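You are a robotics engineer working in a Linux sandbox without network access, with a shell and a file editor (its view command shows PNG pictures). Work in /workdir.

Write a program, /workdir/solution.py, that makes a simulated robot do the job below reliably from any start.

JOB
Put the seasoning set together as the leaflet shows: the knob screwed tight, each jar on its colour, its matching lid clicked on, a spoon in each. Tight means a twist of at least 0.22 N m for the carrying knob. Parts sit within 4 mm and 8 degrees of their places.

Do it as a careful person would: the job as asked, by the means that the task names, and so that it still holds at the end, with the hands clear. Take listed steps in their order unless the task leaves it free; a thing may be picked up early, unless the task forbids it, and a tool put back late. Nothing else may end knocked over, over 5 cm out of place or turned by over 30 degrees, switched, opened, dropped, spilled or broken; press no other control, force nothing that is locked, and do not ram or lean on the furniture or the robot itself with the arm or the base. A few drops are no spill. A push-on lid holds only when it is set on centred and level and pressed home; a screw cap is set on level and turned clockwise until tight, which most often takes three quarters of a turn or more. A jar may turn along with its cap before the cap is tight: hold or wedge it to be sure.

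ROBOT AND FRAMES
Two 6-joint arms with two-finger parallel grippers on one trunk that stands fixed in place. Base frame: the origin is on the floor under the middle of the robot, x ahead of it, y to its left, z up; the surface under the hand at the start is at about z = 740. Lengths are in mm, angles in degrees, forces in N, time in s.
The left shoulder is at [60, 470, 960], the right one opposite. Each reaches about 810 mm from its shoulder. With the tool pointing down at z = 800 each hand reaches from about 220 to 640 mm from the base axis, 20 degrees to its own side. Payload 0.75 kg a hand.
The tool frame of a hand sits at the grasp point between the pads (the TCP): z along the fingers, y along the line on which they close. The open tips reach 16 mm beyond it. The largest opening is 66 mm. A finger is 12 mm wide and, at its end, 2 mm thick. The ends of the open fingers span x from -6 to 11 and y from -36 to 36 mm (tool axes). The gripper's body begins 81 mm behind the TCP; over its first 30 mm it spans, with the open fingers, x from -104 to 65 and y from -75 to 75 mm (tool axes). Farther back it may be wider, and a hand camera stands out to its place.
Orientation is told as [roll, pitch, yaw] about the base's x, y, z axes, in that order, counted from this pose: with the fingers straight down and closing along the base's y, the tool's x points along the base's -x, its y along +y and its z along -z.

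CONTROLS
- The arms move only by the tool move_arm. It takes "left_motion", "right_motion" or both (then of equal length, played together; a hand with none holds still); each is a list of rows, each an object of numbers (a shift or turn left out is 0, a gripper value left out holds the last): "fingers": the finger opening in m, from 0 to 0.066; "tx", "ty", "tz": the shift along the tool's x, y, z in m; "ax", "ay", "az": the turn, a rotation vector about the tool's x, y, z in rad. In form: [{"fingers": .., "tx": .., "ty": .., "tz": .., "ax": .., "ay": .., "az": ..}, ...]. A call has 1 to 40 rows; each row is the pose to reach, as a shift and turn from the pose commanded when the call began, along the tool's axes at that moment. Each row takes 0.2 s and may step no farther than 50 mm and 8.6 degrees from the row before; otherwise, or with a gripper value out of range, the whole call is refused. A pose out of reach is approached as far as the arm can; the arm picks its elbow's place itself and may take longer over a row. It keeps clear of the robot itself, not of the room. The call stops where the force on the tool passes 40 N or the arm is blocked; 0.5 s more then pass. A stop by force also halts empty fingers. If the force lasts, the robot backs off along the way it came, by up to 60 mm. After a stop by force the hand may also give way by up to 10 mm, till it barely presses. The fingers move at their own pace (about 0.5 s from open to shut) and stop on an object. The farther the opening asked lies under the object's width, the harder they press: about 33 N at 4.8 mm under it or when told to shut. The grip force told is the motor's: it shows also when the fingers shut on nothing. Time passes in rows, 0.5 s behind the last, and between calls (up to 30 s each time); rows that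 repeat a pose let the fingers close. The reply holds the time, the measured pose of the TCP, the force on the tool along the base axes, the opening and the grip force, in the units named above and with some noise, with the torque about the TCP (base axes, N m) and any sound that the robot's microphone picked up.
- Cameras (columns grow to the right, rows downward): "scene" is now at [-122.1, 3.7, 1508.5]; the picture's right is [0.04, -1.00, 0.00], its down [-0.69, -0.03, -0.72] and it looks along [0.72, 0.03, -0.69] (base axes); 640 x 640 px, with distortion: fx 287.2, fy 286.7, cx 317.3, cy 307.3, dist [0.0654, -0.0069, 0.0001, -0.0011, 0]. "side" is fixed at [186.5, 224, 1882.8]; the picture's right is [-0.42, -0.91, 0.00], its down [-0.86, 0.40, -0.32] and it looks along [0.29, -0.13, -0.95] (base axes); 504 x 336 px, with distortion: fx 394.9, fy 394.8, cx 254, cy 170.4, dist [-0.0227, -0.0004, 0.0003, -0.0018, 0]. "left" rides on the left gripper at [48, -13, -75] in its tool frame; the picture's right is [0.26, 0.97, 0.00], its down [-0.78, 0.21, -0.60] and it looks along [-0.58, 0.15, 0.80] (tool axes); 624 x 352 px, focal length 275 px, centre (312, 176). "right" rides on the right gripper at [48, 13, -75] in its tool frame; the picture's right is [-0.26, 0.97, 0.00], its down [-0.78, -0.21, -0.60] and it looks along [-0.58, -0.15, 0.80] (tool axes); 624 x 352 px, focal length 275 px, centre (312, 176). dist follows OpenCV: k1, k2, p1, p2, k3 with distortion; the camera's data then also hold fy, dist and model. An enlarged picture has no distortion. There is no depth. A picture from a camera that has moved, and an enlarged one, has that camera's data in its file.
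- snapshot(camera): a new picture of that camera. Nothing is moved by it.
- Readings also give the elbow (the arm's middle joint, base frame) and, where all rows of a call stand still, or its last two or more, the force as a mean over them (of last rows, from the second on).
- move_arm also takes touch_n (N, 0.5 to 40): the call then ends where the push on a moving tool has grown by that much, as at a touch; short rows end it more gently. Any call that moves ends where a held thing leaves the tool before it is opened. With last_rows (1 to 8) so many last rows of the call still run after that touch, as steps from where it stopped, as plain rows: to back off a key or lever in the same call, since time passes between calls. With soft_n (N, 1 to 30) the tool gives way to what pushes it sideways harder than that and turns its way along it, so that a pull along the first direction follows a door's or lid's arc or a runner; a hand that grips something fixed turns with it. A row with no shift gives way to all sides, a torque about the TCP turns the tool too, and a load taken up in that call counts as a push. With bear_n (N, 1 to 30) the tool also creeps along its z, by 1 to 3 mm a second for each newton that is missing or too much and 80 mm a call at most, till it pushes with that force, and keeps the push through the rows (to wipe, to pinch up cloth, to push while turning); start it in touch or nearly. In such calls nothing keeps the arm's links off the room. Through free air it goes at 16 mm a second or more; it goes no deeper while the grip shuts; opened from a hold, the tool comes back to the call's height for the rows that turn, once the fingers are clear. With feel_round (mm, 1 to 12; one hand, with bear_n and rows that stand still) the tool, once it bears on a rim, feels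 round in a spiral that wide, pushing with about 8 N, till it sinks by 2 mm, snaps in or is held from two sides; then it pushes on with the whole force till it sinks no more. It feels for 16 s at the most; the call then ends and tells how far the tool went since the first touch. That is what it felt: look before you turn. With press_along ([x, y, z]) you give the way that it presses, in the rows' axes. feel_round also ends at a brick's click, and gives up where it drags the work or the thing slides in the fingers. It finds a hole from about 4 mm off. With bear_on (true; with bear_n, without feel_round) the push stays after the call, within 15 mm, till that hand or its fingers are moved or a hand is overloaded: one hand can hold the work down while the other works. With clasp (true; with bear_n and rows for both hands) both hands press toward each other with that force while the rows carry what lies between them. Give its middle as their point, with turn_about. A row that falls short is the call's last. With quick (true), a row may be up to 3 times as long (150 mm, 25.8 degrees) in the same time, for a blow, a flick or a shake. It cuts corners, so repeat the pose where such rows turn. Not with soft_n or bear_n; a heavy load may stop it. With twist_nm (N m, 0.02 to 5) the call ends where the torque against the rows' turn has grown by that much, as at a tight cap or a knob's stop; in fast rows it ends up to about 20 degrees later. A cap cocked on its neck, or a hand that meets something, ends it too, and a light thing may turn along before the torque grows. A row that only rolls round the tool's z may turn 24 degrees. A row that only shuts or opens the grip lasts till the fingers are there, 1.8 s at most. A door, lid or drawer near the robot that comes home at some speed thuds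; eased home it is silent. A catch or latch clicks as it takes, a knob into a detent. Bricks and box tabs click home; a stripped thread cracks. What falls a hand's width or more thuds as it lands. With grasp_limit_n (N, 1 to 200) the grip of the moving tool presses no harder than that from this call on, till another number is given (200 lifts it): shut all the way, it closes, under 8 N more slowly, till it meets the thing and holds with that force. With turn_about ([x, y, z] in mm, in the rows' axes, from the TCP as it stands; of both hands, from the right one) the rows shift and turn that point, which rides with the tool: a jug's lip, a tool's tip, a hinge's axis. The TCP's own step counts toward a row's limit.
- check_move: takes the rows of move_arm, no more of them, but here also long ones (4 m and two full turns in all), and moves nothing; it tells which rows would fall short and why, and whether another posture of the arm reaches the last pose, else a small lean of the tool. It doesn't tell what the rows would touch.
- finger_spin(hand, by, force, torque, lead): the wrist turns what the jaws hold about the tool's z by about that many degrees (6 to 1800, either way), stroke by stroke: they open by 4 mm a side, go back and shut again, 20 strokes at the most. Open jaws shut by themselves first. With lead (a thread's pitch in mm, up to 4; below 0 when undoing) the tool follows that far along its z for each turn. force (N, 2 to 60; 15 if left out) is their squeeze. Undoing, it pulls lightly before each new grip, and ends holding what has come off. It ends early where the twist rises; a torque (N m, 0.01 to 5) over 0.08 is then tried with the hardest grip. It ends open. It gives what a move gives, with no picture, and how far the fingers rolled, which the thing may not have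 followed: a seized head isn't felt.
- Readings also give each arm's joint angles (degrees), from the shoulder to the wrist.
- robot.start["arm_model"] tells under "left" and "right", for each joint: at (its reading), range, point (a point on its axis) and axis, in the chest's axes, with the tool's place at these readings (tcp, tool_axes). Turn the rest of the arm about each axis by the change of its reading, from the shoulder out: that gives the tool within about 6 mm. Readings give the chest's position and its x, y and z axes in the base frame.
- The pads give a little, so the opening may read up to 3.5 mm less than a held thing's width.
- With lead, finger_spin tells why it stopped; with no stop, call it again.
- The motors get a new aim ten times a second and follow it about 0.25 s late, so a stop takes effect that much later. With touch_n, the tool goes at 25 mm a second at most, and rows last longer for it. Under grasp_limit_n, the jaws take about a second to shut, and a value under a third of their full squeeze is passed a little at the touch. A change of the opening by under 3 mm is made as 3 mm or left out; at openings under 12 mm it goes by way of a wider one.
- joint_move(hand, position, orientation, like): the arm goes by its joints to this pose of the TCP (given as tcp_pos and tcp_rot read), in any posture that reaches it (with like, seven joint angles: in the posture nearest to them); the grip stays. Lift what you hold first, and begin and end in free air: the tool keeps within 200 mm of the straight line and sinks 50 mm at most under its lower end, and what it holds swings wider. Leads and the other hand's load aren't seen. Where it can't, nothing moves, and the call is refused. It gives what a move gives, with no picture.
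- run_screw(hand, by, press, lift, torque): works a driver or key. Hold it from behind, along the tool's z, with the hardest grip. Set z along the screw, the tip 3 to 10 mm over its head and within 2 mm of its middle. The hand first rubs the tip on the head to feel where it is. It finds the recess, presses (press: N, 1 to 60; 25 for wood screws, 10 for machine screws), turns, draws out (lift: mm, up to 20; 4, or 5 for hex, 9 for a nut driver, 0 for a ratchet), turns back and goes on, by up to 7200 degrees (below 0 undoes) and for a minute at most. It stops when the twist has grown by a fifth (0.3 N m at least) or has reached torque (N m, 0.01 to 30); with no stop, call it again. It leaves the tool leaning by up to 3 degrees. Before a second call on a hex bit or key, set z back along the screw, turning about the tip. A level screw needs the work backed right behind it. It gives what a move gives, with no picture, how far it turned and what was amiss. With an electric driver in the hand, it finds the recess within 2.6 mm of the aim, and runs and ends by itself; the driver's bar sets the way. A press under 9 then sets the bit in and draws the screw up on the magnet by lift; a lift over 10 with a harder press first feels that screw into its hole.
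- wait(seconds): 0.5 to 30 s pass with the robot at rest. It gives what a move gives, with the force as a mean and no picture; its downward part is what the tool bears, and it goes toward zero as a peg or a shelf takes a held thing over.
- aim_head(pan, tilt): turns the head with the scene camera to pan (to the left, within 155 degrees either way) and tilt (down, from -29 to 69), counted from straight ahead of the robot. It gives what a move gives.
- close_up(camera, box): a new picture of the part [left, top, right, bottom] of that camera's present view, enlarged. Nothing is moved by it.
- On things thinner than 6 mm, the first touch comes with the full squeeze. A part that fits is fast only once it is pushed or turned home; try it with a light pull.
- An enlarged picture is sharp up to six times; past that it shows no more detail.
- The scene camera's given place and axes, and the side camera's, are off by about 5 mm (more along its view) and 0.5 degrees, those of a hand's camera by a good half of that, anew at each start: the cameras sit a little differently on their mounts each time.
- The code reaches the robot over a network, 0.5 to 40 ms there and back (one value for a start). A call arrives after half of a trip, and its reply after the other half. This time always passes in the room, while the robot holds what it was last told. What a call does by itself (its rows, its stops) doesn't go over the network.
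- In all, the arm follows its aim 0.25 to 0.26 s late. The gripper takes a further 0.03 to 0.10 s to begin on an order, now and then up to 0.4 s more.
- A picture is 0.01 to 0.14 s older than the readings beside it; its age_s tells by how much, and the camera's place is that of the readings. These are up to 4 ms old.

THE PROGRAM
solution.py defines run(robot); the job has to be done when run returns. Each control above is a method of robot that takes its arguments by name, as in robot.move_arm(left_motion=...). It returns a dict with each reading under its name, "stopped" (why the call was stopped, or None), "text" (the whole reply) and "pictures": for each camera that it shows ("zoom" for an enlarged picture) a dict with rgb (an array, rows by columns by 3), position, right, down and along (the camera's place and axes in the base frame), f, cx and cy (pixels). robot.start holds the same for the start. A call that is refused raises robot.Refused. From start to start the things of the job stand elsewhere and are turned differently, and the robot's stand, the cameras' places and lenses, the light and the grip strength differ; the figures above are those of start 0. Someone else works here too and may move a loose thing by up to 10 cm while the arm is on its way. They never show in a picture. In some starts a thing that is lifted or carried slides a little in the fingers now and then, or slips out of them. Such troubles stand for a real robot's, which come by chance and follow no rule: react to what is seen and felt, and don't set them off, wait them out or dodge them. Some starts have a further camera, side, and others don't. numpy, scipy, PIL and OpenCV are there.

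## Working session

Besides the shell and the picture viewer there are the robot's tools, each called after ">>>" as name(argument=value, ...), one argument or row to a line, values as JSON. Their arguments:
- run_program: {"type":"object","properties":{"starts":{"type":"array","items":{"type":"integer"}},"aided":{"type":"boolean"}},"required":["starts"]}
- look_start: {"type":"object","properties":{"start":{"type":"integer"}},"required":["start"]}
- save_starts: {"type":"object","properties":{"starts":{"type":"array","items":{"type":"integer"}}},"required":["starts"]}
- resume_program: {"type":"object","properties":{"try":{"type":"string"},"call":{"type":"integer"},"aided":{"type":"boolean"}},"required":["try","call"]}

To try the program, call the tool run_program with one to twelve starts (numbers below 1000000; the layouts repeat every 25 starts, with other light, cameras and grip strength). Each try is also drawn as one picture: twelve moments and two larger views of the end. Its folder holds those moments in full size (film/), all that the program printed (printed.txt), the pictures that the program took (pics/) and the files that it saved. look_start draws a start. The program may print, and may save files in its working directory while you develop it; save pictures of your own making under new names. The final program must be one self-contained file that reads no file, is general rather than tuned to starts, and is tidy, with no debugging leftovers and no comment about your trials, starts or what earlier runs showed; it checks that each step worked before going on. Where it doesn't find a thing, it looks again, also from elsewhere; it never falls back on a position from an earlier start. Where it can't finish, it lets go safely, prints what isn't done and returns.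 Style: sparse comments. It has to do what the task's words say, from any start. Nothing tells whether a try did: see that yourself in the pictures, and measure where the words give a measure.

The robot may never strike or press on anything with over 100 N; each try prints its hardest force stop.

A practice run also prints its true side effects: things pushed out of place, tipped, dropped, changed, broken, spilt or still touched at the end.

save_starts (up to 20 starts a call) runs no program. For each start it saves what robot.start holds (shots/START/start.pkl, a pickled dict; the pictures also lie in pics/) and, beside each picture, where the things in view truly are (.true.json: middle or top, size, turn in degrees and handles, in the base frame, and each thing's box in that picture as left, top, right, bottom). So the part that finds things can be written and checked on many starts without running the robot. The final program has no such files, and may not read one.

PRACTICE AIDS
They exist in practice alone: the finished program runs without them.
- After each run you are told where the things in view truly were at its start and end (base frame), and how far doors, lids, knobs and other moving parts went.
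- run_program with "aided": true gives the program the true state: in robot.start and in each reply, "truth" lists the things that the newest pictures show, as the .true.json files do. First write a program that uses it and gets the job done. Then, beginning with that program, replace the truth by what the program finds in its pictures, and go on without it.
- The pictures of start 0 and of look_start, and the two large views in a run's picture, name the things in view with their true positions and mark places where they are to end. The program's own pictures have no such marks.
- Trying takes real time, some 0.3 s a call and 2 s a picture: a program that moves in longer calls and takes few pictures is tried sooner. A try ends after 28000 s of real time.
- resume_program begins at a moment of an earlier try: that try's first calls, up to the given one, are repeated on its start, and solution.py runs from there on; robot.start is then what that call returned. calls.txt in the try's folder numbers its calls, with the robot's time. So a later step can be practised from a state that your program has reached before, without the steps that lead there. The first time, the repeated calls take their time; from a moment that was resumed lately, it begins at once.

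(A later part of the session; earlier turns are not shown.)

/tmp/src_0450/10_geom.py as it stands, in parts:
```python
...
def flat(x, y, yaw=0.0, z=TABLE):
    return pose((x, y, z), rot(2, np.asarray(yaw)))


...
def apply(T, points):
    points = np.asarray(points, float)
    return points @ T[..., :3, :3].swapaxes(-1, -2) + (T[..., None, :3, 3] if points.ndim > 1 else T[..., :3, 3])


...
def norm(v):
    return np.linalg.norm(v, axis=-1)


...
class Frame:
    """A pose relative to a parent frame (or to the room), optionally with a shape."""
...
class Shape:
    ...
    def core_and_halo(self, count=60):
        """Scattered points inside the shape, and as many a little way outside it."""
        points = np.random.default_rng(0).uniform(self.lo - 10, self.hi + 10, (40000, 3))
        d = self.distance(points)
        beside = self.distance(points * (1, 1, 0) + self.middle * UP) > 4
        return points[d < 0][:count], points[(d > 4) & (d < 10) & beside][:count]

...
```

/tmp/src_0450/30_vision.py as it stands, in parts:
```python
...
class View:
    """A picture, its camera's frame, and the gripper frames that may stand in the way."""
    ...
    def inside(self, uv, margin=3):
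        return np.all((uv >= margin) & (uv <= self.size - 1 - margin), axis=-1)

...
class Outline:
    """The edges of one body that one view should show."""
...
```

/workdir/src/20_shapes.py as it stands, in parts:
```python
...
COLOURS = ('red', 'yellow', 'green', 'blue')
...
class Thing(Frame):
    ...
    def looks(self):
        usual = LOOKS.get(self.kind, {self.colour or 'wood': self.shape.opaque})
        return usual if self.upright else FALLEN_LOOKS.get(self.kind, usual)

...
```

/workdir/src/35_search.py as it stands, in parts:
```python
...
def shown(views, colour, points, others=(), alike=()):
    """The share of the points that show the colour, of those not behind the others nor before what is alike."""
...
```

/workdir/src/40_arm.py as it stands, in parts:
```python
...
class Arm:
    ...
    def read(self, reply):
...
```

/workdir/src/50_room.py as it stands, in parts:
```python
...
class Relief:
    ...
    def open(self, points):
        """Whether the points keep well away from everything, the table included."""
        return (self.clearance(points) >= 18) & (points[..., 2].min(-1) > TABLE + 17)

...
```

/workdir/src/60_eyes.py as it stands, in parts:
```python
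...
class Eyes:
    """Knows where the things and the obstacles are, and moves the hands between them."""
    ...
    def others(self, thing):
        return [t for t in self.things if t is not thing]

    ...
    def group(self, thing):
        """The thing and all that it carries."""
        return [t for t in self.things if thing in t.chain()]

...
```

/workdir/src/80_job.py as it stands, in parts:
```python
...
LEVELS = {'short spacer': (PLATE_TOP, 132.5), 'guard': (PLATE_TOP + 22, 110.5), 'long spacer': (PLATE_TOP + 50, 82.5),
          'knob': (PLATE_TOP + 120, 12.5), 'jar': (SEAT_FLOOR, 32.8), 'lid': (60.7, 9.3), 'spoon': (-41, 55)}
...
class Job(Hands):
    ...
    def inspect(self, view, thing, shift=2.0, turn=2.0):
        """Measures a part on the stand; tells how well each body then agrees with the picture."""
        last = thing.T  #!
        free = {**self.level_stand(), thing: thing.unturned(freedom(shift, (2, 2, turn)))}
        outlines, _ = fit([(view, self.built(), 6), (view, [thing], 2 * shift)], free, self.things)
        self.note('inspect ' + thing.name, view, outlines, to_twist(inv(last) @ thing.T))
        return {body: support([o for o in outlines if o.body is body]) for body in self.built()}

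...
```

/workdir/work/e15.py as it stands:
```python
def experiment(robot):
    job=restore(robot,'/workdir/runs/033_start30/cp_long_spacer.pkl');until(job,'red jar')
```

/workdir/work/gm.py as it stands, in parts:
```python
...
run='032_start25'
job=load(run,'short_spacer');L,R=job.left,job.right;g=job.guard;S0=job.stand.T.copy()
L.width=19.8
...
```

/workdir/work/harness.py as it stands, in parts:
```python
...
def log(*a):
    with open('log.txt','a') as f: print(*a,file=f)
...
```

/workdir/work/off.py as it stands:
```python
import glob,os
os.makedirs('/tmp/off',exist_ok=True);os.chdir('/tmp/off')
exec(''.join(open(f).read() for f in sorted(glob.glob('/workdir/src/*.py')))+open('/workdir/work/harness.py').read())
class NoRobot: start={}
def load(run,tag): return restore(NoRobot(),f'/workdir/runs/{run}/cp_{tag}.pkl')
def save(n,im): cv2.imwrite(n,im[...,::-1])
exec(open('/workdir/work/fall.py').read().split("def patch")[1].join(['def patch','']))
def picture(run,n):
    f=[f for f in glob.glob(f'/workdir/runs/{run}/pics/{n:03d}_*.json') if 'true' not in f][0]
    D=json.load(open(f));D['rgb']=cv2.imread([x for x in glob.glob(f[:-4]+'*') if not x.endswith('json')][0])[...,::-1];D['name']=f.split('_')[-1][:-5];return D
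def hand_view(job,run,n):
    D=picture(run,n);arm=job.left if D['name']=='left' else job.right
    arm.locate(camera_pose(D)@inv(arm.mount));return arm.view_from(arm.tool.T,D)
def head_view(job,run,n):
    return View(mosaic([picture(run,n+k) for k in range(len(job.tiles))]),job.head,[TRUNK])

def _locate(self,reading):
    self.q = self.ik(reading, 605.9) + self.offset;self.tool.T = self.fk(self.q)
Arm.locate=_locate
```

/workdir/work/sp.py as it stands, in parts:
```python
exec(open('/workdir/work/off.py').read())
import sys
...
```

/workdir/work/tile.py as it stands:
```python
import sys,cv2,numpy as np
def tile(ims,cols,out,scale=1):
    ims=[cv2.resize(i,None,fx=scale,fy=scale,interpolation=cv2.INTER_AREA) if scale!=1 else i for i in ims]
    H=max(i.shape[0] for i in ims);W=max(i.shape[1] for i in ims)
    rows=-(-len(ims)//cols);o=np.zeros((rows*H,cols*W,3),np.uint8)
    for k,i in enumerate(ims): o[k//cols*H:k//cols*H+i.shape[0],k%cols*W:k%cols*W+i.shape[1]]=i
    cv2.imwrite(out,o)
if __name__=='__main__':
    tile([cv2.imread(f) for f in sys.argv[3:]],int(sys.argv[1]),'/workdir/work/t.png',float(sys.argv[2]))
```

```bash
cd /workdir && sed -n '/== blue_lid/,$p' runs/039_start38/log.txt | grep -v "stage\|true stand" | cut -c1-190 | head -120
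```

```text
== blue_lid call 565 t=858.7 real=852 incalls=699
[565] fetch spoon None
[565] for handover left stem 4.1 [-0.06 -0.37 -0.93]
[568] sight spoon 0.74 [-0.8 -4.9  0.2]
[572] gripped spoon 2.8 [ 1.   1.8 -2.4]
[574] hold spoon 0.57 [-1.   0.2 -2.   0.3  1.  -0. ] 0.57
[574] handover spoon 6.1 [[0.41, -0.71, -0.57], [340.0, -60.0, 1010.0]] [-0.64  0.67 -0.38] [ 0.  0. -1.]
[576] hold spoon 0.67 [-2.4 -0.5 -2.5 -0.4  0.7  0. ] 0.67
[579] take spoon 0.81 0.92 [-1.2  0.3 -1.9 -0.2 -0.6 -0.1]
[581] take spoon 0.67 0.85 [-1.4  0.5 -1.9 -0.3 -0.7 -0.2]
[584] gripped spoon 16.5 [-0.1 -0.1  0.7]
[589] hold spoon 0.81 [ 0.7 11.8  0.1 11.5 -0.3 -0. ] 0.59
[591] hold spoon 0.71 [ 0.1  9.8  5.9 10.1 -0.1 -0.1] 0.61
[593] hold spoon 0.76 [-0.2  1.7 -1.3  1.6  0.   0. ] 0.75
[596] measure spoon 0.6 0.83 0.39 0.79 0.9 0.79 0.58 0.68 0.82 0.27 0.89 0.74 [ 1.9 -0.7 -1.2 -0.2 -0.3  0.2]
[596] measure spoon 0.43 0.51 0.61 0.62 0.73 0.11 0.52 0.67 0.7 0.71 0.85 0.76 0.18 [ 1.9 -0.7 -1.2 -0.2 -0.3  0.2]
[600] measure spoon 0.46 0.82 0.51 0.82 0.75 0.88 0.75 0.78 0.91 0.21 0.79 0.71 [-1.1 -0.7 -1.6 -0.3 -0.2 -0. ]
[600] measure spoon 0.41 0.52 0.63 0.62 0.73 0.08 0.43 0.65 0.69 0.74 0.85 0.77 0.21 [-1.1 -0.7 -1.6 -0.3 -0.2 -0. ]
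[602] in [0.9 1.7 6.4]
[603] work [0.4 3.  5.2]
[604] work [-0.7  3.9  5. ]
[606] down [ 4.4 -4.3  3.6]
[610] inspect spoon 0.46 0.81 0.27 0.84 0.87 0.74 0.81 0.84 0.76 0.52 0.73 0.52 [-3.   0.1  4.7 -5.2  0.6 -0. ]
== spoon_red_jar call 610 t=932.3 real=916 incalls=756
[610] fetch spoon None
[610] for handover left stem 0.3 [ 0.06  0.07 -1.  ]
[615] sight spoon 0.81 [-0.5  1.  -0.2]
[619] gripped spoon 2.5 [-1.7 -0.2  0.2]
[621] hold spoon 0.77 [-6.8 -0.5 -3.7 -0.9  1.9  0. ] 0.77
[621] handover spoon 6.2 [[0.41, -0.71, -0.57], [340.0, 0.0, 1060.0]] [-0.41  0.68 -0.6 ] [-0.  0. -1.]
[623] hold spoon 0.75 [-2.1 -0.4 -1.3 -0.8  2.3  0. ] 0.69
[626] take spoon 0.65 0.76 0.0 [-1.7  1.6 -0.3 -0.1 -0.5  0.2]
[628] take spoon 0.76 0.74 0.0 [-2.   1.9 -0.3 -0.1 -1.   0.6]
[631] gripped spoon 16.5 [-0.2 -1.1 -0.7]
[636] hold spoon 0.61 [ 0.3 -0.3 -0.8 -0.7 -0.4  0. ] 0.62
[638] hold spoon 0.66 [ 0.4 -0.1 -0.7 -0.5 -0.4  0. ] 0.66
[641] measure spoon 0.41 0.76 0.33 0.67 0.49 0.78 1.0 0.24 1.0 0.74 [-0.8  0.7 -4.1  0.2  0.4 -0.2]
[641] measure spoon 0.4 0.69 0.19 0.85 0.93 0.0 0.59 0.63 0.92 0.82 0.58 0.2 0.84 0.56 [-0.8  0.7 -4.1  0.2  0.4 -0.2]
[645] measure spoon 0.49 0.82 0.23 0.72 0.39 0.83 0.3 0.85 0.64 [ 1.7  1.3 -1.3  0.   0.2  0.2]
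[645] measure spoon 0.3 0.7 0.21 0.86 0.91 0.0 0.6 0.74 0.79 0.81 0.63 0.18 0.82 0.61 [ 1.7  1.3 -1.3  0.   0.2  0.2]
[647] in [0.7 0.1 0. ]
[649] down [-0.7  0.3  0.5]
[653] inspect spoon 0.66 0.81 0.17 0.66 0.3 0.89 0.83 0.88 0.7 0.86 0.21 0.88 0.86 [-0.9 -0.9  0.5 -0.8  0.1 -0. ]
== spoon_yellow_jar call 653 t=999.3 real=973 incalls=807
[653] fetch spoon None
[653] for handover left stem 1.0 [ 0.28 -0.3  -0.91]
[656] sight spoon 0.82 [-0.3 -2.3  0.3]
[660] gripped spoon 2.8 [-0.7  0.5  1.2]
[662] hold spoon 0.9 [-0.7 -0.3  2.6 -0.4  0.5 -0. ] 0.9
[662] handover spoon 6.1 [[0.41, -0.71, -0.57], [340.0, -60.0, 1010.0]] [-0.52  0.75 -0.4 ] [ 0.09  0.15 -0.98]
[664] hold spoon 0.64 [ 0.1 -0.2 -0.2 -0.3  0.  -0. ] 0.73
[667] take spoon 0.71 0.65 0.0 [ 0.5  0.9 -3.9 -0.3 -0.7 -0.4]
[669] take spoon 0.68 0.55 0.0 [ 0.9  1.  -4.8 -0.4 -0.7 -0.4]
[672] gripped spoon 16.5 [ 0.5  0.5 -0.9]
[677] hold spoon 0.71 [ 10.6  18.3   4.5  19.  -11.    0. ] 0.57
[679] hold spoon 0.77 [-1.6 -1.4  8.4 -1.9  1.4 -0. ] 0.73
[682] measure spoon 0.62 0.84 0.34 0.56 0.85 0.4 0.77 0.87 0.77 0.75 0.12 0.59 0.75 [-1.1 -0.8 -2.7 -0.7 -0.1 -0.2]
[682] measure spoon 0.22 0.65 0.0 0.84 0.85 0.47 0.74 0.0 0.77 0.49 0.62 0.0 0.86 0.15 [-1.1 -0.8 -2.7 -0.7 -0.1 -0.2]
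[686] measure spoon 0.52 0.87 0.36 0.6 0.89 0.44 0.85 1.0 0.88 0.82 0.63 0.17 0.66 0.72 [-1.8  0.4 -2.2 -0.6  0.4 -0.1]
[686] measure spoon 0.23 0.63 0.28 0.83 0.88 0.53 0.75 0.0 0.82 0.49 0.61 0.0 0.82 0.19 [-1.8  0.4 -2.2 -0.6  0.4 -0.1]
[688] in [ 7.5 -4.1  9.1]
[689] work [ 8.2 -3.9  8.6]
[690] work [5.2 0.6 6.8]
[691] work [2.5 1.  4.3]
[693] down [10.8  3.7 19.1]
[697] inspect spoon 0.42 0.8 0.2 0.81 0.92 0.45 0.75 0.64 0.9 0.88 0.6 0.36 0.2 0.4 0.36 [-0.7  4.5 -1.9  2.3  2.4 -0. ]
[701] inspect spoon 0.49 0.56 0.26 0.81 0.58 0.0 0.91 0.64 0.52 0.73 0.76 0.56 0.31 0.23 0.0 0.59 0.31 [ 0.5 -1.   0.1 -3.7 -2.3  0. ]
[703] inspect spoon 0.74 0.82 0.0 0.0 0.79 0.0 0.0 0.63 0.69 0.79 0.41 0.0 0.33 0.46 0.33 [-2.  -1.4 -0.6  0.8 -0.1 -0. ]
** FAILED Mishap('the spoon is not in its place')
** recover
== rec2 call 703 t=1079.0 real=1044 incalls=871
[713] found spoon 0.53 [523. -96. 756.]
[713] fetch spoon None
[713] for handover left stem 1.0 [ 0.34 -0.15 -0.93]
[715] sight spoon 0.8 [ 1.3 -1.8 -2.7]
[719] gripped spoon 2.5 [-0.3 -0.6  0.6]
[721] hold spoon 0.83 [-3.4 -0.6  0.9  0.1 -0.9 -0. ] 0.83
[721] handover spoon 6.4 [[-0.0, -0.57, -0.82], [420.0, 60.0, 1010.0]] [ 0.48  0.72 -0.5 ] [-0.17 -0.04 -0.98]
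[723] hold spoon 0.81 [ 1.2 -0.1 -0.4 -0.1 -0.4 -0. ] 0.81
[726] take spoon 0.67 0.55 0.69 [ 0.5 -0.9 -3.6  0.1  0.1 -0. ]
[728] take spoon 0.72 0.69 0.75 [ 0.4 -0.9 -3.   0.2 -0.1 -0.1]
[731] gripped spoon 16.5 [0.  0.2 1. ]
[736] hold spoon 0.7 [-1.1 -0.2  0.9 -0.4  2.2 -0. ] 0.74
[738] hold spoon 0.66 [-3.  -0.7  1.6 -0.7  3.5 -0. ] 0.66
[741] measure spoon 0.36 0.84 0.0 0.0 0.47 0.0 0.62 0.76 [ 1.3  1.  -3.2  0.4 -2.6 -0. ]
[741] measure spoon 0.41 0.59 0.24 0.63 0.78 0.46 0.42 0.4 0.94 0.77 0.56 0.7 0.23 0.75 0.6 [ 1.3  1.  -3.2  0.4 -2.6 -0. ]
[745] measure spoon 0.41 0.9 0.0 0.0 0.0 0.72 0.0 0.0 0.67 0.71 [ 0.6 -0.3 -2.5 -0.1 -0.2 -0. ]
[745] measure spoon 0.4 0.59 0.18 0.64 0.76 0.45 0.43 0.42 0.71 0.8 0.51 0.73 0.33 0.8 0.56 [ 0.6 -0.3 -2.5 -0.1 -0.2 -0. ]
[747] in [ 0.2 -1.4  0.5]
[749] down [0.7 0.6 1.2]
[753] inspect spoon 0.36 0.88 0.0 0.0 0.0 0.74 0.0 0.86 0.81 0.86 0.81 [ 0.8  0.7  0.6  0.4 -0.4  0. ]
== spoon_green_jar call 753 t=1147.9 real=1108 incalls=926
[758] examine spoon 0.34 0.13 [ 494. -116.  783.] [-0.13 -0.06  0.99]
[758] examine spoon 0.04 0.13 [ 494. -116.  783.] [-0.13 -0.06  0.99]
** FAILED Mishap('the spoon is not where it seemed to be')
** recover
== rec3 call 758 t=1160.7 real=1122 incalls=933
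[767] found spoon 0.67 [ 576. -272.  754.]
[771] examine spoon 0.47 0.56 [ 575. -271.  755.] [-0.98  0.07 -0.2 ]
[771] examine spoon 0.25 0.56 [ 575. -271.  755.] [-0.98  0.07 -0.2 ]
[771] fetch spoon None
[771] relocate spoon right stem 6.9
[773] sight spoon 0.69 [ 1.9 -1.6 -0.5]
[777] gripped spoon 2.8 [-1.  -0.2  1.8]
[779] hold spoon 0.85 [-4.  -0.3  2.3 -0.2  2.   0. ] 0.85
[781] hold spoon 0.81 [-0.1 -0.2 -0.  -0.2  0.2  0. ] 0.81
[785] fetch spoon None
[785] for handover left stem 0.5 [-0.04 -0.08 -1.  ]
[788] sight spoon 0.67 [-2.7 -2.  -2.8]
[792] gripped spoon 2.8 [ 0.3 -0.1  2.1]
[794] hold spoon 0.28 [-1.7  0.1 -4.  -0.  -0.3 -0. ] 0.28
[794] handover spoon 6.2 [[0.41, -0.71, -0.57], [340.0, -60.0, 1010.0]] [-0.39  0.67 -0.63] [ 0.  0. -1.]
[796] hold spoon 0.29 [-1.5  0.6  0.1  0.9  1.1 -0. ] 0.29
[799] take spoon 0.7 1.0 [-0.9  1.7 -2.4 -0.3 -0.1 -0.2]
[801] take spoon 0.7 1.0 0.0 [-1.7  1.3 -2.4 -0.4 -0.1 -0.3]
[804] gripped spoon 16.5 [ 0.5 -0.9  0.2]
[809] hold spoon 0.77 [ 0.2 10.8  1.9 11.1 -0.1 -0. ] 0.58
[811] hold spoon 0.71 [ 0.  -9.4  2.4 -9.7 -0.1 -0. ] 0.73
[813] hold spoon 0.74 [-0.3 -0.5  0.6 -0.2  0.1 -0. ] 0.73
[816] measure spoon 0.55 0.87 0.0 0.0 0.67 0.0 0.0 0.8 0.91 0.87 0.57 0.61 0.71 0.68 [-0.4 -2.3 -1.5 -0.2  0.2  0.3]
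```

```bash
cd /workdir && ls runs/039_start26/pics | head -8; cat runs/039_start26/pics/$(ls runs/039_start26/pics | grep "_right.json" | sed -n 20p); echo; head -12 runs/039_start26/calls.txt; grep -c "snapshot\|close_up" runs/039_start26/calls.txt; ls runs/039_start26/pics/*.png | wc -l
```

```text
000_left.json
000_left.png
000_right.json
000_right.png
000_scene.json
000_scene.png
000_side.json
000_side.png
{"position": [400.7, -225.9, 947.4], "right": [-0.3875, 0.9199, -0.0609], "down": [0.7305, 0.3466, 0.5884], "along": [0.5624, 0.1836, -0.8063], "f": 275.0, "cx": 312.0, "cy": 176.0, "age_s": 0.093}
1 1.1 s joint_move
2 4.5 s move_arm
3 5.2 s joint_move
4 8.6 s move_arm
5 9.7 s aim_head
6 9.8 s snapshot
7 9.8 s close_up
8 9.8 s close_up
9 9.9 s close_up
10 9.9 s close_up
11 9.9 s close_up
12 10.0 s close_up
253
257
```

```bash
cd /workdir && for s in 25 36 39; do echo "=== $s"; sed -n '/== blue_lid/,$p' runs/039_start$s/log.txt | grep -v "stage\|true stand\|examine\|fetch\|for handover" | grep -B7 FAILED | cut -c1-150; done | head -150
```

```text
=== 25
[736] work [0.8 2.9 5.6]
[737] work [-3.2  4.6  5.6]
[738] work [1.8 2.6 5.7]
[741] measure spoon 0.7 0.75 0.66 0.0 0.78 0.0 0.92 0.76 0.29 0.68 [ 0.4  1.1 -2.2  0.4  0.1  0.2]
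[741] measure spoon 0.55 0.55 0.78 0.7 0.69 0.77 0.58 0.45 0.56 0.58 0.72 0.57 0.36 0.21 [ 0.4  1.1 -2.2  0.4  0.1  0.2]
[745] measure spoon 0.72 0.82 0.68 0.0 0.8 1.0 0.92 0.79 0.3 0.71 [ 0.3  0.9 -1.   0.1  0.3 -0. ]
[745] measure spoon 0.53 0.55 0.77 0.73 0.67 0.74 0.55 0.41 0.55 0.58 0.74 0.57 0.35 0.16 [ 0.3  0.9 -1.   0.1  0.3 -0. ]
** FAILED Mishap('the spoon or the stand does not look as it should')
--
[959] work [3.1 1.9 6.9]
[960] work [0.2 2.8 7. ]
[961] work [ 3.3 -0.1  6.8]
[962] work [-1.5  2.4  6.8]
[963] work [3.8 0.7 6.6]
[966] measure spoon 0.59 0.88 0.0 0.68 0.63 0.0 0.75 0.0 0.0 0.91 0.55 [-1.2 -0.4 -1.5 -0.7  0.7  0. ]
[966] measure spoon 0.35 0.78 0.75 0.9 0.52 0.74 0.52 0.68 0.46 0.77 0.79 0.69 0.59 0.32 0.69 0.19 [-1.2 -0.4 -1.5 -0.7  0.7  0. ]
** FAILED Mishap('the spoon or the stand does not look as it should')
--
[1042] work [ 8.  -3.4  7.5]
[1043] work [ 4.8 -1.3  7.2]
[1044] work [ 6.7 -2.5  7.1]
[1045] work [1.8 2.  6.5]
[1046] work [2.5 1.8 5. ]
[1049] measure spoon 0.73 0.83 0.87 0.87 0.0 0.48 0.77 0.72 0.64 0.79 0.63 0.66 0.58 0.58 [ 1.8 -0.7 -1.7  0.5  0.3  0. ]
[1049] measure spoon 0.25 0.71 0.7 0.73 0.89 0.88 0.38 0.45 0.33 0.65 0.75 0.38 0.75 0.57 0.69 0.12 [ 1.8 -0.7 -1.7  0.5  0.3  0. ]
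** FAILED Mishap('the spoon or the stand does not look as it should')
=== 36
[671] gripped spoon 1.5 [-0.  -0.2 -0.7]
[673] hold spoon 0.7 [-2.5 -0.1 -0.6  0.2 -2.6 -0. ] 0.7
[673] handover spoon 6.1 [[-0.0, -0.82, -0.57], [340.0, -60.0, 1060.0]] [ 0.49  0.68 -0.54] [-0.  0. -1.]
[676] hold spoon 0.65 [-2.   0.3 -0.2  0.2 -0.7  0. ] 0.65
[679] take spoon 0.58 0.44 0.5 [ 0.2  0.8 -7.1  0.6  0.  -0. ]
[681] take spoon 0.75 0.64 0.85 [-0.3  0.6 -7.5  1.6  0.   0.1]
[684] gripped spoon 23.5 [-0.6  0.8 -0.4]
** FAILED Mishap('the fingers missed the spoon')
--
[770] gripped spoon 2.9 [-0.1 -0.3  1.6]
[772] hold spoon 0.74 [-0.4 -0.4 -0.2  1.3 -3.7 -0. ] 0.73
[772] handover spoon 6.0 [[-0.0, -0.57, -0.82], [420.0, 60.0, 1060.0]] [ 0.5   0.73 -0.47] [-0. -0. -1.]
[774] hold spoon 0.66 [ 1.2  0.3 -0.   0.3 -0.5 -0. ] 0.66
[777] take spoon 0.68 0.0 0.56 [-3.6  0.8 -3.9  0.   0.  -0. ]
[779] take spoon 0.7 0.33 0.71 [-3.1  1.1 -3.1  0.2  0.  -0.1]
[782] gripped spoon 23.1 [-0.7 -0.4 -1.3]
** FAILED Mishap('the fingers missed the spoon')
=== 39
[643] sight spoon 0.6 [-1.  -0.9 -2.8]
[645] sight spoon 0.74 [-0.2  0.8 -1.2]
[649] gripped spoon 2.9 [ 0.1 -2.5  2.8]
[651] hold spoon 0.6 [-4.9 -0.1 -2.2  0.5  0.4 -0. ] 0.6
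[651] handover spoon 6.1 [[0.21, -0.79, -0.57], [420.0, 60.0, 1060.0]] [ 0.53  0.72 -0.45] [-0.  0. -1.]
[653] hold spoon 0.8 [ 32.4   4.5  22.1  10.7 -81.2   0.8] 0.51
[653] handover spoon inf [[0.29, -0.5, -0.82], [340.0, 0.0, 1060.0]] [ 0.4  -0.71 -0.58] [ 0.  0. -1.]
** FAILED Mishap('the spoon cannot be passed to the other hand')
--
[679] gripped spoon 2.9 [ 1.5 -0.5  5.1]
[681] hold spoon 0.73 [ 1.3 -0.5 -0.1 -0.  -1.7 -0. ] 0.73
[681] handover spoon 5.9 [[-0.0, -0.57, -0.82], [420.0, 60.0, 1060.0]] [ 0.52  0.7  -0.49] [ 0.17 -0.   -0.98]
[683] hold spoon 0.63 [ 0.3 -0.7  0.1 -0.6 -0.6 -0. ] 0.63
[686] take spoon 0.72 0.5 0.88 [-0.5 -2.7 -6.2  0.   0.4 -0.1]
[688] take spoon 0.74 1.0 1.0 [-0.3 -2.6 -5.3  0.   0.5 -0.3]
[691] gripped spoon 23.4 [-0.5 -0.3  0.6]
** FAILED Mishap('the fingers missed the spoon')
--
[721] gripped spoon 2.9 [-0.2  0.1  1.2]
[723] hold spoon 0.6 [-2.4 -0.3 -0.1  0.1  1.2  0. ] 0.6
[723] handover spoon 6.1 [[-0.0, -0.57, -0.82], [420.0, 60.0, 1010.0]] [ 0.46  0.69 -0.56] [ 0.17 -0.04 -0.98]
[725] hold spoon 0.69 [ 0.5 -0.   0.1  0.1 -0.6 -0. ] 0.68
[728] take spoon 0.75 0.83 1.0 [ 0.8 -3.  -5.6  0.3  0.1 -0.2]
[730] take spoon 0.77 0.83 1.0 [ 1.1 -2.9 -4.8  0.4 -0.1 -0.3]
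[733] gripped spoon 23.4 [ 1.  -0.4 -0.2]
** FAILED Mishap('the fingers missed the spoon')
--
[869] take spoon 0.61 0.77 0.0 [-0.5 -0.2  1.  -0.8 -0.9 -0.6]
[871] take spoon 0.53 0.78 0.0 [-0.5 -0.6  0.6 -0.9 -1.3 -0.9]
[874] gripped spoon 16.6 [0.6 0.9 0.6]
[879] hold spoon 0.84 [ 0.3 11.7 -0.1 11.7 -0.1 -0. ] 0.6
[881] hold spoon 0.67 [ -0.2 -10.3   2.2 -10.3  -0.   -0. ] 0.68
[883] hold spoon 0.78 [ 0.3 10.2 -0.4 10.  -0.2 -0. ] 0.59
[885] hold spoon 0.77 [-0.2 11.   1.3 10.9  0.3 -0. ] 0.52
** FAILED Mishap('the spoon cannot be put down as it is held')
--
[900] found spoon 0.62 [ 512. -280.  754.]
[902] sight spoon 0.83 [-3.3 -2.4  0.2]
[906] gripped spoon 2.9 [-0.5 -0.1  0.4]
[908] hold spoon 0.58 [ 14.9   5.1  16.1  14.9 -49.6   0.7] 0.33
[908] handover spoon 6.3 [[0.41, -0.71, -0.57], [340.0, -60.0, 1010.0]] [ 0.44  0.7  -0.57] [-0.33 -0.09 -0.94]
[910] hold spoon 0.59 [ 13.1   3.8   1.7   9.9 -36.3   1.2] 0.35
[910] handover spoon inf [[0.29, -0.5, -0.82], [340.0, 0.0, 1060.0]] [ 0.06 -0.04 -1.  ] [ 0.  0. -1.]
** FAILED Mishap('the spoon cannot be passed to the other hand')
--
[936] gripped spoon 2.9 [ 0.1 -0.6  0. ]
[938] hold spoon 0.7 [-0.7  0.6 -0.4  1.  -0.1 -0. ] 0.7
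[938] handover spoon 6.0 [[0.41, -0.71, -0.57], [340.0, 0.0, 1060.0]] [ 0.47  0.73 -0.5 ] [ 0.15  0.09 -0.98]
[940] hold spoon 0.57 [ 1.8  0.4  0.5  0.7 -0.1 -0. ] 0.58
[943] take spoon 0.71 0.0 0.0 [ 2.8 -0.1 -4.5 -0.4 -0.2 -0.6]
[945] take spoon 0.77 0.0 0.0 [ 3.1  0.1 -4.2 -0.3 -0.3 -0.6]
[948] gripped spoon 23.4 [-0.1 -0.6  0. ]
** FAILED Mishap('the fingers missed the spoon')
```

```bash
cd /workdir && ls runs/039_start39/pics | grep -c true; python3 work/tile.py 3 0.8 runs/039_start39/n0651*.jpg runs/039_start39/n0653*.jpg runs/039_start39/n0879*.jpg runs/039_start39/n0881*.jpg runs/039_start39/n0908*.jpg runs/039_start39/n0910*.jpg runs/039_start38/n0589*.jpg runs/039_start38/n0794*.jpg runs/039_start38/n0796*.jpg  runs/039_start39/n0686*.jpg runs/039_start39/n0688*.jpg runs/039_start36/n0681*.jpg
```

```text
0
```

View /workdir/work/t.png

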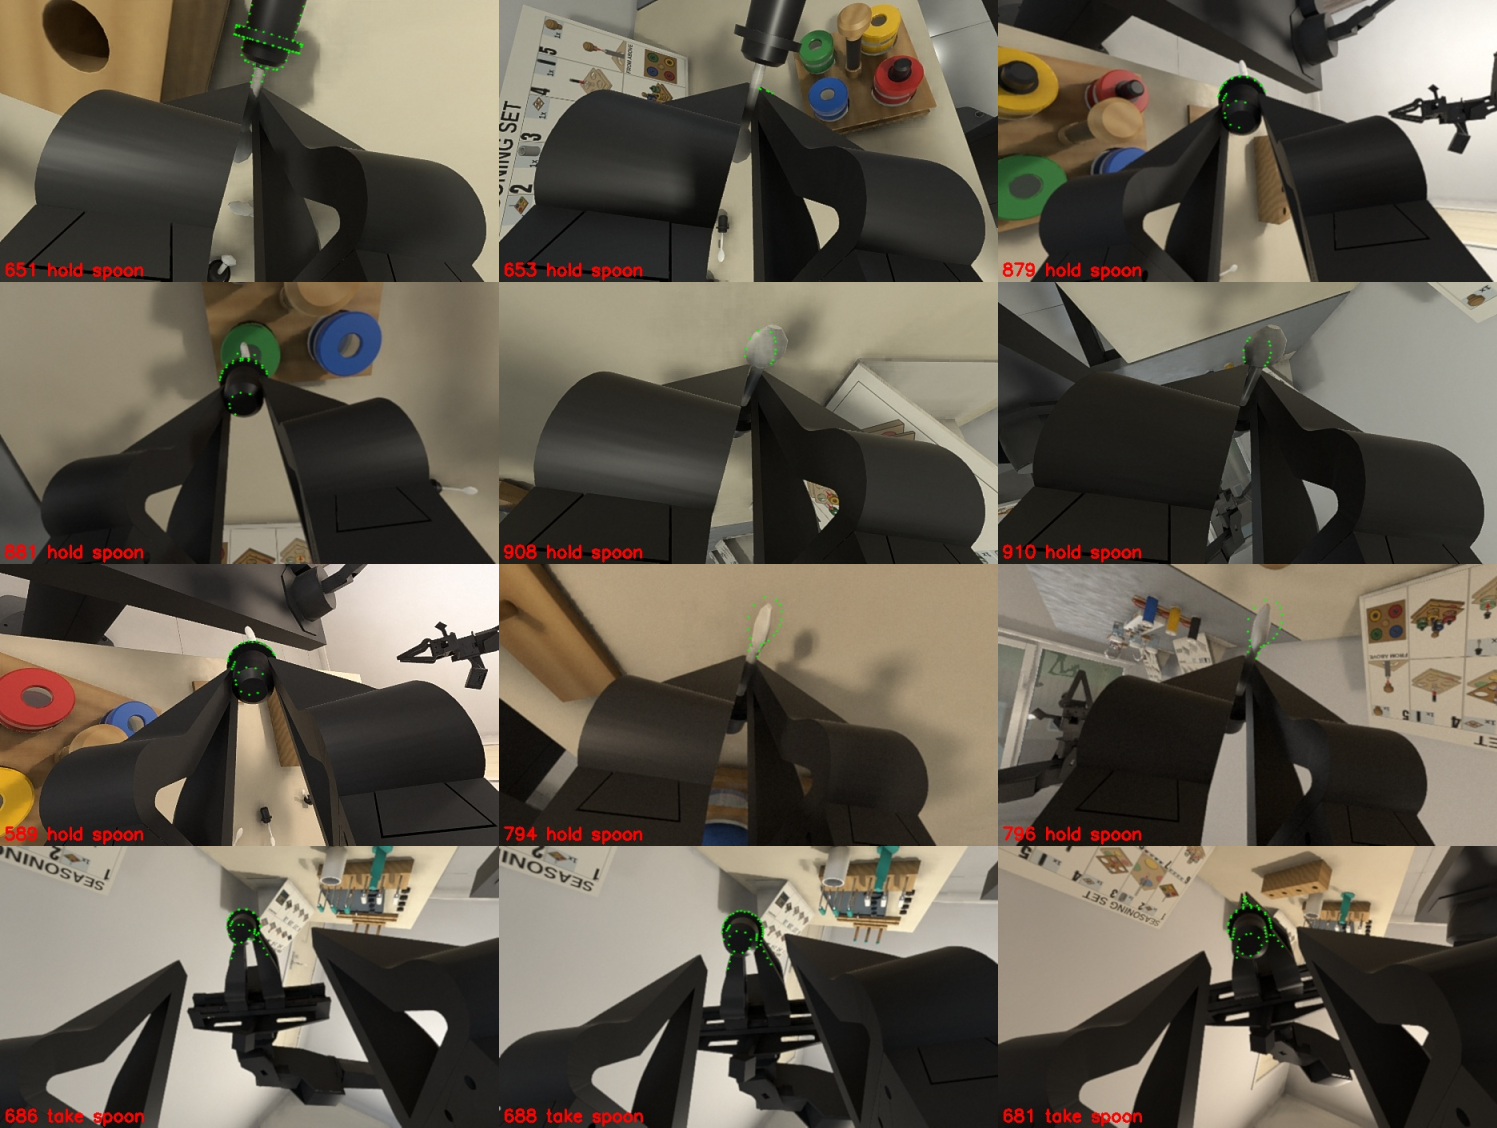

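```bash
cd /workdir && cat > /tmp/st.py <<'EOF'
import sys,re,collections,glob,numpy as np
d=collections.defaultdict(list)
for f in sorted(glob.glob('runs/03[0-6]*/log.txt')+glob.glob('runs/02[5-9]*/log.txt')):
    prev=None
    for l in open(f):
        m=re.match(r'\[(\d+)\] measure (.*?) ([\d. ]+) \[',l)
        if m:
            k=m[2].split()[-1]; v=[float(x) for x in m[3].split()]
            d[k,'watch' if prev==m[1] else 'own'].append(v[-1]); prev=m[1]
for k,v in sorted(d.items()): print(k,len(v),np.percentile(v,[0,1,2,5,10,25,50]).round(2))
d=collections.defaultdict(list)
for f in sorted(glob.glob('runs/03[0-6]*/log.txt')+glob.glob('runs/02[5-9]*/log.txt')):
    name=None
    for l in open(f):
        m=re.match(r'\[(\d+)\] (measure|inspect) (.*?) ([\d. ]+) \[',l)
        if m: name=m[3].split()[-1]
        m=re.match(r'\[(\d+)\] down .*\[(.*)\]',l)
        if m: d[name].append([float(x) for x in m[2].split()])
for k,v in d.items(): v=np.array(v);print(k,len(v),'z',np.percentile(v[:,2],[0,5,50,90,98,100]).round(1),'xy',np.percentile(np.hypot(v[:,0],v[:,1]),[50,90,100]).round(1))
EOF
python3 /tmp/st.py
```

```text
('guard', 'own') 150 [0.2  0.75 0.75 0.76 0.79 0.8  0.83]
('guard', 'watch') 150 [0.21 0.5  0.8  0.81 0.83 0.85 0.89]
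('jar', 'own') 114 [0.49 0.59 0.6  0.63 0.64 0.69 0.72]
('jar', 'watch') 114 [0.19 0.21 0.27 0.34 0.43 0.5  0.56]
('knob', 'own') 91 [0.74 0.75 0.75 0.75 0.76 0.8  0.82]
('knob', 'watch') 91 [0.52 0.52 0.53 0.54 0.55 0.59 0.64]
('lid', 'own') 118 [0.61 0.62 0.65 0.68 0.8  0.83 0.87]
('lid', 'watch') 118 [0.33 0.44 0.52 0.55 0.63 0.72 0.77]
('spacer', 'own') 124 [0.58 0.6  0.63 0.68 0.7  0.76 0.84]
('spacer', 'watch') 124 [0.37 0.38 0.46 0.59 0.66 0.76 0.85]
('spoon', 'own') 91 [0.49 0.52 0.54 0.56 0.57 0.61 0.67]
('spoon', 'watch') 91 [0.19 0.29 0.33 0.38 0.42 0.5  0.57]
jar 57 z [-1.5  1.3  2.1  2.6 12.6 20.1] xy [0.9 1.9 3.6]
spacer 45 z [-1.3 -0.7  1.3  5.9  6.8  7.6] xy [0.8 1.5 3.8]
guard 18 z [1.  1.  1.2 1.9 2.7 3.1] xy [0.8 1.8 3. ]
spoon 45 z [0.  0.3 0.8 1.5 2.7 2.7] xy [0.5 1.1 1.6]
```

```bash
cd /workdir && cat >> work/off.py <<'EOF'
def pic_no(run,n):
    calls=[int(l.split()[0]) for l in open(f'/workdir/runs/{run}/calls.txt') if l.split()[-1] in('snapshot','close_up')]
    nums=sorted(int(os.path.basename(f)[:-4].split('_')[0]) for f in glob.glob(f'/workdir/runs/{run}/pics/*.png'))
    nums=[k for k in nums if k>0]
    return nums[max(i for i,c in enumerate(calls) if c<=n)]
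def picture(run,n):
    f=[f for f in glob.glob(f'/workdir/runs/{run}/pics/{n:03d}_*.json') if 'true' not in f][0]
    D=json.load(open(f));D['rgb']=cv2.imread([x for x in glob.glob(f[:-4]+'*') if not x.endswith('json')][0])[...,::-1];D['name']=f.split('_')[-1][:-5];return D
EOF
cat > /tmp/t3.py <<'EOF'
exec(open('/workdir/work/off.py').read())
Eyes.note=lambda *a:None
from multiprocessing import Pool
order=['short_spacer','guard','long_spacer','knob']+[c+'_jar' for c in COLOURS]+[c+'_lid' for c in COLOURS]+[f'spoon_{c}_jar' for c in COLOURS]
def where(job,tag):
    n=tag.replace('_',' ')
    if n.startswith('spoon'):
        lid=job.parts[n.split()[1]+' lid'];g=[t for t in job.group(lid) if t is not lid]
        return (g[0] if g else [s for s in job.spoons if s.parent is None][0]),Frame(flat(0,0,0,LEVELS['spoon'][0]),lid)
    t=job.parts[n];spot=job.seats[t.colour] if t.kind=='jar' else (0,0)
    return t,Frame(flat(*spot,0,LEVELS[t.kind][0]),job.parts[t.colour+' jar'] if t.kind=='lid' else job.stand)
def one(run):
    out=[]
    for a,b in zip(order,order[1:]):
        if not os.path.exists(f'/workdir/runs/{run}/cp_{a}.pkl'): continue
        for tag,full in((a,1),(b,0)):
            job=load(run,a);D=picture(run,pic_no(run,job.robot.n))
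            if D['name'] not in('left','right'): continue
            arm=job.left if D['name']=='left' else job.right
            view=View(D,arm.camera,[*arm.fingers.values(),*arm.other.body])
            t,place=where(job,tag)
            if t not in job.things: job.things.append(t)
            t.parent,t.T=place.parent,place.T
            s=job.inspect(view,t)[t]
            o=Outline(view,t,job.things);n=view.inside(o.uv).sum()
            colour,shape=next(iter(t.looks.items()))
            c=shown([view],colour,apply(t.world,shape.core_and_halo()[0]),job.others(t))
            out.append((t.kind,full,s,float(c),n,norm((t.T-place.T)[:3,3]),run,tag))
    return out
runs=[os.path.basename(f) for f in glob.glob('/workdir/runs/03[3-69]_*') if os.path.exists(f+'/cp_finding_the_stand.pkl')]
R=sum(Pool(6).map(one,runs),[])
pickle.dump(R,open('/tmp/R.pkl','wb'))
for k in dict.fromkeys(r[0] for r in R):
    for full in(1,0):
        v=np.array([r[2:6] for r in R if r[0]==k and r[1]==full and r[4]>25])
        if len(v): print(k,full,len(v),'sup',np.percentile(v[:,0],[0,10,50,90,100]),'col',np.percentile(v[:,1],[0,10,50,90,100]),'prod',np.percentile(np.sqrt(v[:,0]*v[:,1]),[0,10,50,90,100]))
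EOF
nproc; time python3 /tmp/t3.py
```

```text
2
short spacer 1 17 sup [0.5  0.59 0.74 0.82 0.84] col [0.08 0.41 0.62 0.71 0.75] prod [0.24 0.46 0.67 0.75 0.78]
guard 1 17 sup [0.84 0.85 0.88 0.91 0.91] col [0.61 0.69 0.73 0.78 0.82] prod [0.73 0.78 0.79 0.84 0.85]
guard 0 17 sup [0.13 0.15 0.2  0.26 0.51] col [0.19 0.32 0.41 0.51 0.68] prod [0.21 0.23 0.27 0.35 0.59]
long spacer 1 17 sup [0.75 0.78 0.82 0.87 0.9 ] col [0.02 0.11 0.46 0.77 0.79] prod [0.14 0.29 0.61 0.79 0.8 ]
long spacer 0 17 sup [0.17 0.29 0.36 0.43 0.51] col [0.   0.   0.03 0.06 0.13] prod [0.   0.   0.1  0.15 0.21]
knob 1 16 sup [0.61 0.7  0.79 0.86 0.87] col [0.79 0.83 0.85 0.86 0.86] prod [0.72 0.77 0.82 0.85 0.86]
knob 0 17 sup [0.15 0.18 0.24 0.28 0.33] col [0.02 0.23 0.43 0.51 0.52] prod [0.05 0.2  0.31 0.37 0.4 ]
jar 1 57 sup [0.67 0.73 0.82 0.88 0.91] col [0.   0.12 0.29 0.42 0.48] prod [0.01 0.3  0.48 0.58 0.62]
jar 0 57 sup [0.2  0.28 0.4  0.63 0.92] col [0.   0.   0.18 0.34 0.39] prod [0.   0.02 0.25 0.4  0.42]
lid 1 56 sup [0.57 0.68 0.83 0.89 0.95] col [0.79 0.82 0.87 0.87 0.87] prod [0.67 0.75 0.84 0.87 0.9 ]
lid 0 50 sup [0.21 0.33 0.44 0.56 0.89] col [0.   0.   0.02 0.11 0.26] prod [0.   0.   0.08 0.2  0.48]
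spoon 1 39 sup [0.41 0.74 0.86 0.94 0.94] col [0.56 0.69 0.78 0.85 0.86] prod [0.57 0.73 0.81 0.88 0.89]
spoon 0 14 sup [0.19 0.2  0.26 0.37 0.49] col [0.   0.   0.13 0.34 0.41] prod [0.   0.   0.18 0.33 0.4 ]
real	1m26.945s
user	2m42.717s
sys	0m5.192s
```

```bash
cd /workdir && python3 -c "
import pickle,numpy as np
R=pickle.load(open('/tmp/R.pkl','rb'))
for k in ('jar','lid','spoon','guard'):
  for full in (0,1):
    v=sorted([(round(r[2]+.5*r[3],2),round(r[2],2),int(r[4]),round(float(r[5]),1)) for r in R if r[0]==k and r[1]==full and r[4]>25],reverse=not full)
    print(k,full,v[:12])
"

```

```text
jar 0 [(np.float64(0.92), np.float64(0.92), 43, 1.6), (np.float64(0.86), np.float64(0.75), 47, 2.6), (np.float64(0.78), np.float64(0.78), 37, 2.3), (np.float64(0.74), np.float64(0.74), 61, 3.5), (np.float64(0.66), np.float64(0.5), 102, 3.0), (np.float64(0.65), np.float64(0.65), 69, 3.1), (np.float64(0.65), np.float64(0.64), 63, 9.9), (np.float64(0.65), np.float64(0.46), 107, 3.1), (np.float64(0.64), np.float64(0.45), 117, 3.8), (np.float64(0.64), np.float64(0.45), 109, 3.4), (np.float64(0.63), np.float64(0.62), 72, 6.7), (np.float64(0.63), np.float64(0.47), 95, 2.1)]
jar 1 [(np.float64(0.73), np.float64(0.67), 162, 3.1), (np.float64(0.73), np.float64(0.69), 146, 2.6), (np.float64(0.75), np.float64(0.68), 159, 4.1), (np.float64(0.8), np.float64(0.71), 147, 2.2), (np.float64(0.84), np.float64(0.73), 140, 2.0), (np.float64(0.85), np.float64(0.73), 127, 1.7), (np.float64(0.85), np.float64(0.75), 177, 2.7), (np.float64(0.85), np.float64(0.84), 116, 2.3), (np.float64(0.86), np.float64(0.83), 70, 1.5), (np.float64(0.88), np.float64(0.77), 165, 1.1), (np.float64(0.88), np.float64(0.79), 170, 1.5), (np.float64(0.88), np.float64(0.88), 160, 0.6)]
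lid 0 [(np.float64(1.02), np.float64(0.89), 35, 6.9), (np.float64(0.73), np.float64(0.7), 81, 6.9), (np.float64(0.66), np.float64(0.66), 27, 7.7), (np.float64(0.66), np.float64(0.55), 113, 10.3), (np.float64(0.6), np.float64(0.52), 89, 4.7), (np.float64(0.58), np.float64(0.56), 139, 7.5), (np.float64(0.56), np.float64(0.56), 162, 7.8), (np.float64(0.56), np.float64(0.56), 97, 4.6), (np.float64(0.55), np.float64(0.55), 114, 4.8), (np.float64(0.54), np.float64(0.51), 128, 4.3), (np.float64(0.52), np.float64(0.51), 176, 7.7), (np.float64(0.51), np.float64(0.5), 95, 9.3)]
lid 1 [(np.float64(0.97), np.float64(0.57), 198, 5.4), (np.float64(1.03), np.float64(0.6), 172, 3.0), (np.float64(1.05), np.float64(0.63), 209, 3.7), (np.float64(1.06), np.float64(0.65), 190, 5.3), (np.float64(1.09), np.float64(0.67), 209, 3.6), (np.float64(1.1), np.float64(0.68), 204, 3.5), (np.float64(1.11), np.float64(0.68), 161, 2.5), (np.float64(1.11), np.float64(0.71), 194, 5.9), (np.float64(1.12), np.float64(0.69), 207, 3.4), (np.float64(1.13), np.float64(0.69), 214, 3.7), (np.float64(1.13), np.float64(0.7), 169, 1.6), (np.float64(1.16), np.float64(0.72), 214, 2.8)]
spoon 0 [(np.float64(0.65), np.float64(0.49), 29, 2.1), (np.float64(0.5), np.float64(0.33), 38, 1.7), (np.float64(0.49), np.float64(0.37), 31, 2.7), (np.float64(0.43), np.float64(0.22), 66, 2.3), (np.float64(0.38), np.float64(0.27), 38, 1.7), (np.float64(0.37), np.float64(0.29), 60, 2.6), (np.float64(0.35), np.float64(0.35), 34, 3.2), (np.float64(0.32), np.float64(0.19), 62, 1.7), (np.float64(0.3), np.float64(0.26), 49, 1.6), (np.float64(0.28), np.float64(0.28), 62, 2.1), (np.float64(0.25), np.float64(0.21), 58, 1.3), (np.float64(0.24), np.float64(0.24), 31, 1.7)]
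spoon 1 [(np.float64(0.8), np.float64(0.41), 71, 5.3), (np.float64(1.09), np.float64(0.69), 54, 1.6), (np.float64(1.1), np.float64(0.69), 63, 1.8), (np.float64(1.1), np.float64(0.74), 73, 1.1), (np.float64(1.1), np.float64(0.75), 73, 0.5), (np.float64(1.12), np.float64(0.78), 71, 0.7), (np.float64(1.13), np.float64(0.73), 73, 0.9), (np.float64(1.16), np.float64(0.88), 69, 0.7), (np.float64(1.17), np.float64(0.77), 54, 1.3), (np.float64(1.17), np.float64(0.79), 71, 1.8), (np.float64(1.17), np.float64(0.83), 75, 0.9), (np.float64(1.17), np.float64(0.85), 71, 1.7)]
guard 0 [(np.float64(0.85), np.float64(0.51), 356, 16.0), (np.float64(0.54), np.float64(0.26), 433, 8.1), (np.float64(0.46), np.float64(0.26), 404, 5.2), (np.float64(0.44), np.float64(0.2), 421, 4.2), (np.float64(0.43), np.float64(0.2), 461, 9.0), (np.float64(0.42), np.float64(0.2), 444, 3.8), (np.float64(0.4), np.float64(0.18), 507, 7.6), (np.float64(0.39), np.float64(0.19), 439, 4.4), (np.float64(0.38), np.float64(0.18), 452, 6.1), (np.float64(0.38), np.float64(0.15), 474, 9.3), (np.float64(0.37), np.float64(0.22), 447, 9.3), (np.float64(0.36), np.float64(0.18), 436, 10.7)]
guard 1 [(np.float64(1.18), np.float64(0.87), 463, 0.5), (np.float64(1.2), np.float64(0.84), 442, 1.0), (np.float64(1.21), np.float64(0.84), 451, 0.2), (np.float64(1.21), np.float64(0.85), 396, 2.6), (np.float64(1.21), np.float64(0.85), 416, 1.2), (np.float64(1.22), np.float64(0.87), 417, 1.2), (np.float64(1.22), np.float64(0.88), 487, 1.0), (np.float64(1.23), np.float64(0.88), 439, 3.2), (np.float64(1.23), np.float64(0.88), 472, 0.6), (np.float64(1.24), np.float64(0.87), 491, 1.7), (np.float64(1.24), np.float64(0.88), 432, 0.7), (np.float64(1.27), np.float64(0.89), 406, 0.7)]
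```

```bash
cd /workdir && cat > /tmp/st.py <<'EOF'
import sys,re,collections,glob,numpy as np
d=collections.defaultdict(list);w=collections.Counter()
for f in sorted(glob.glob('runs/03[0-6]*/log.txt')+glob.glob('runs/02[5-9]*/log.txt')):
    name=None
    for l in open(f):
        m=re.match(r'\[(\d+)\] (measure|inspect) (.*?) ([\d. ]+) \[',l)
        if m: name=m[3].split()[-1]
        m=re.match(r'\[(\d+)\] in \[(.*)\]',l)
        if m: d[name].append([float(x) for x in m[2].split()])
        if '] work ' in l: w[name]+=1
for k,v in d.items(): v=np.array(v);print(k,len(v),'z',np.sort(v[:,2])[-12:],'work',w[k])
EOF
python3 /tmp/st.py
```

```text
knob 30 z [5.8 6.2 6.2 6.2 6.5 7.  7.2 7.3 7.4 7.5 7.7 8.2] work 13
jar 57 z [1.  1.3 1.5 1.7 1.8 2.  2.6 2.7 2.9 3.  3.  6.6] work 1
lid 57 z [ 2.1  2.1  2.2  2.2  2.5  3.8  3.8  3.9  3.9  4.3  8.6 19. ] work 0
spacer 62 z [ 7.6  7.6  7.9  8.5  8.5  8.5  8.5  8.7  9.   9.4  9.5 10.9] work 4
guard 29 z [2.5 6.7 7.8 8.2 8.7 8.8 8.9 9.  9.  9.1 9.3 9.4] work 95
spoon 45 z [1.2 1.2 1.3 1.5 1.5 1.7 1.8 2.  2.2 2.3 3.1 3.1] work 0
```

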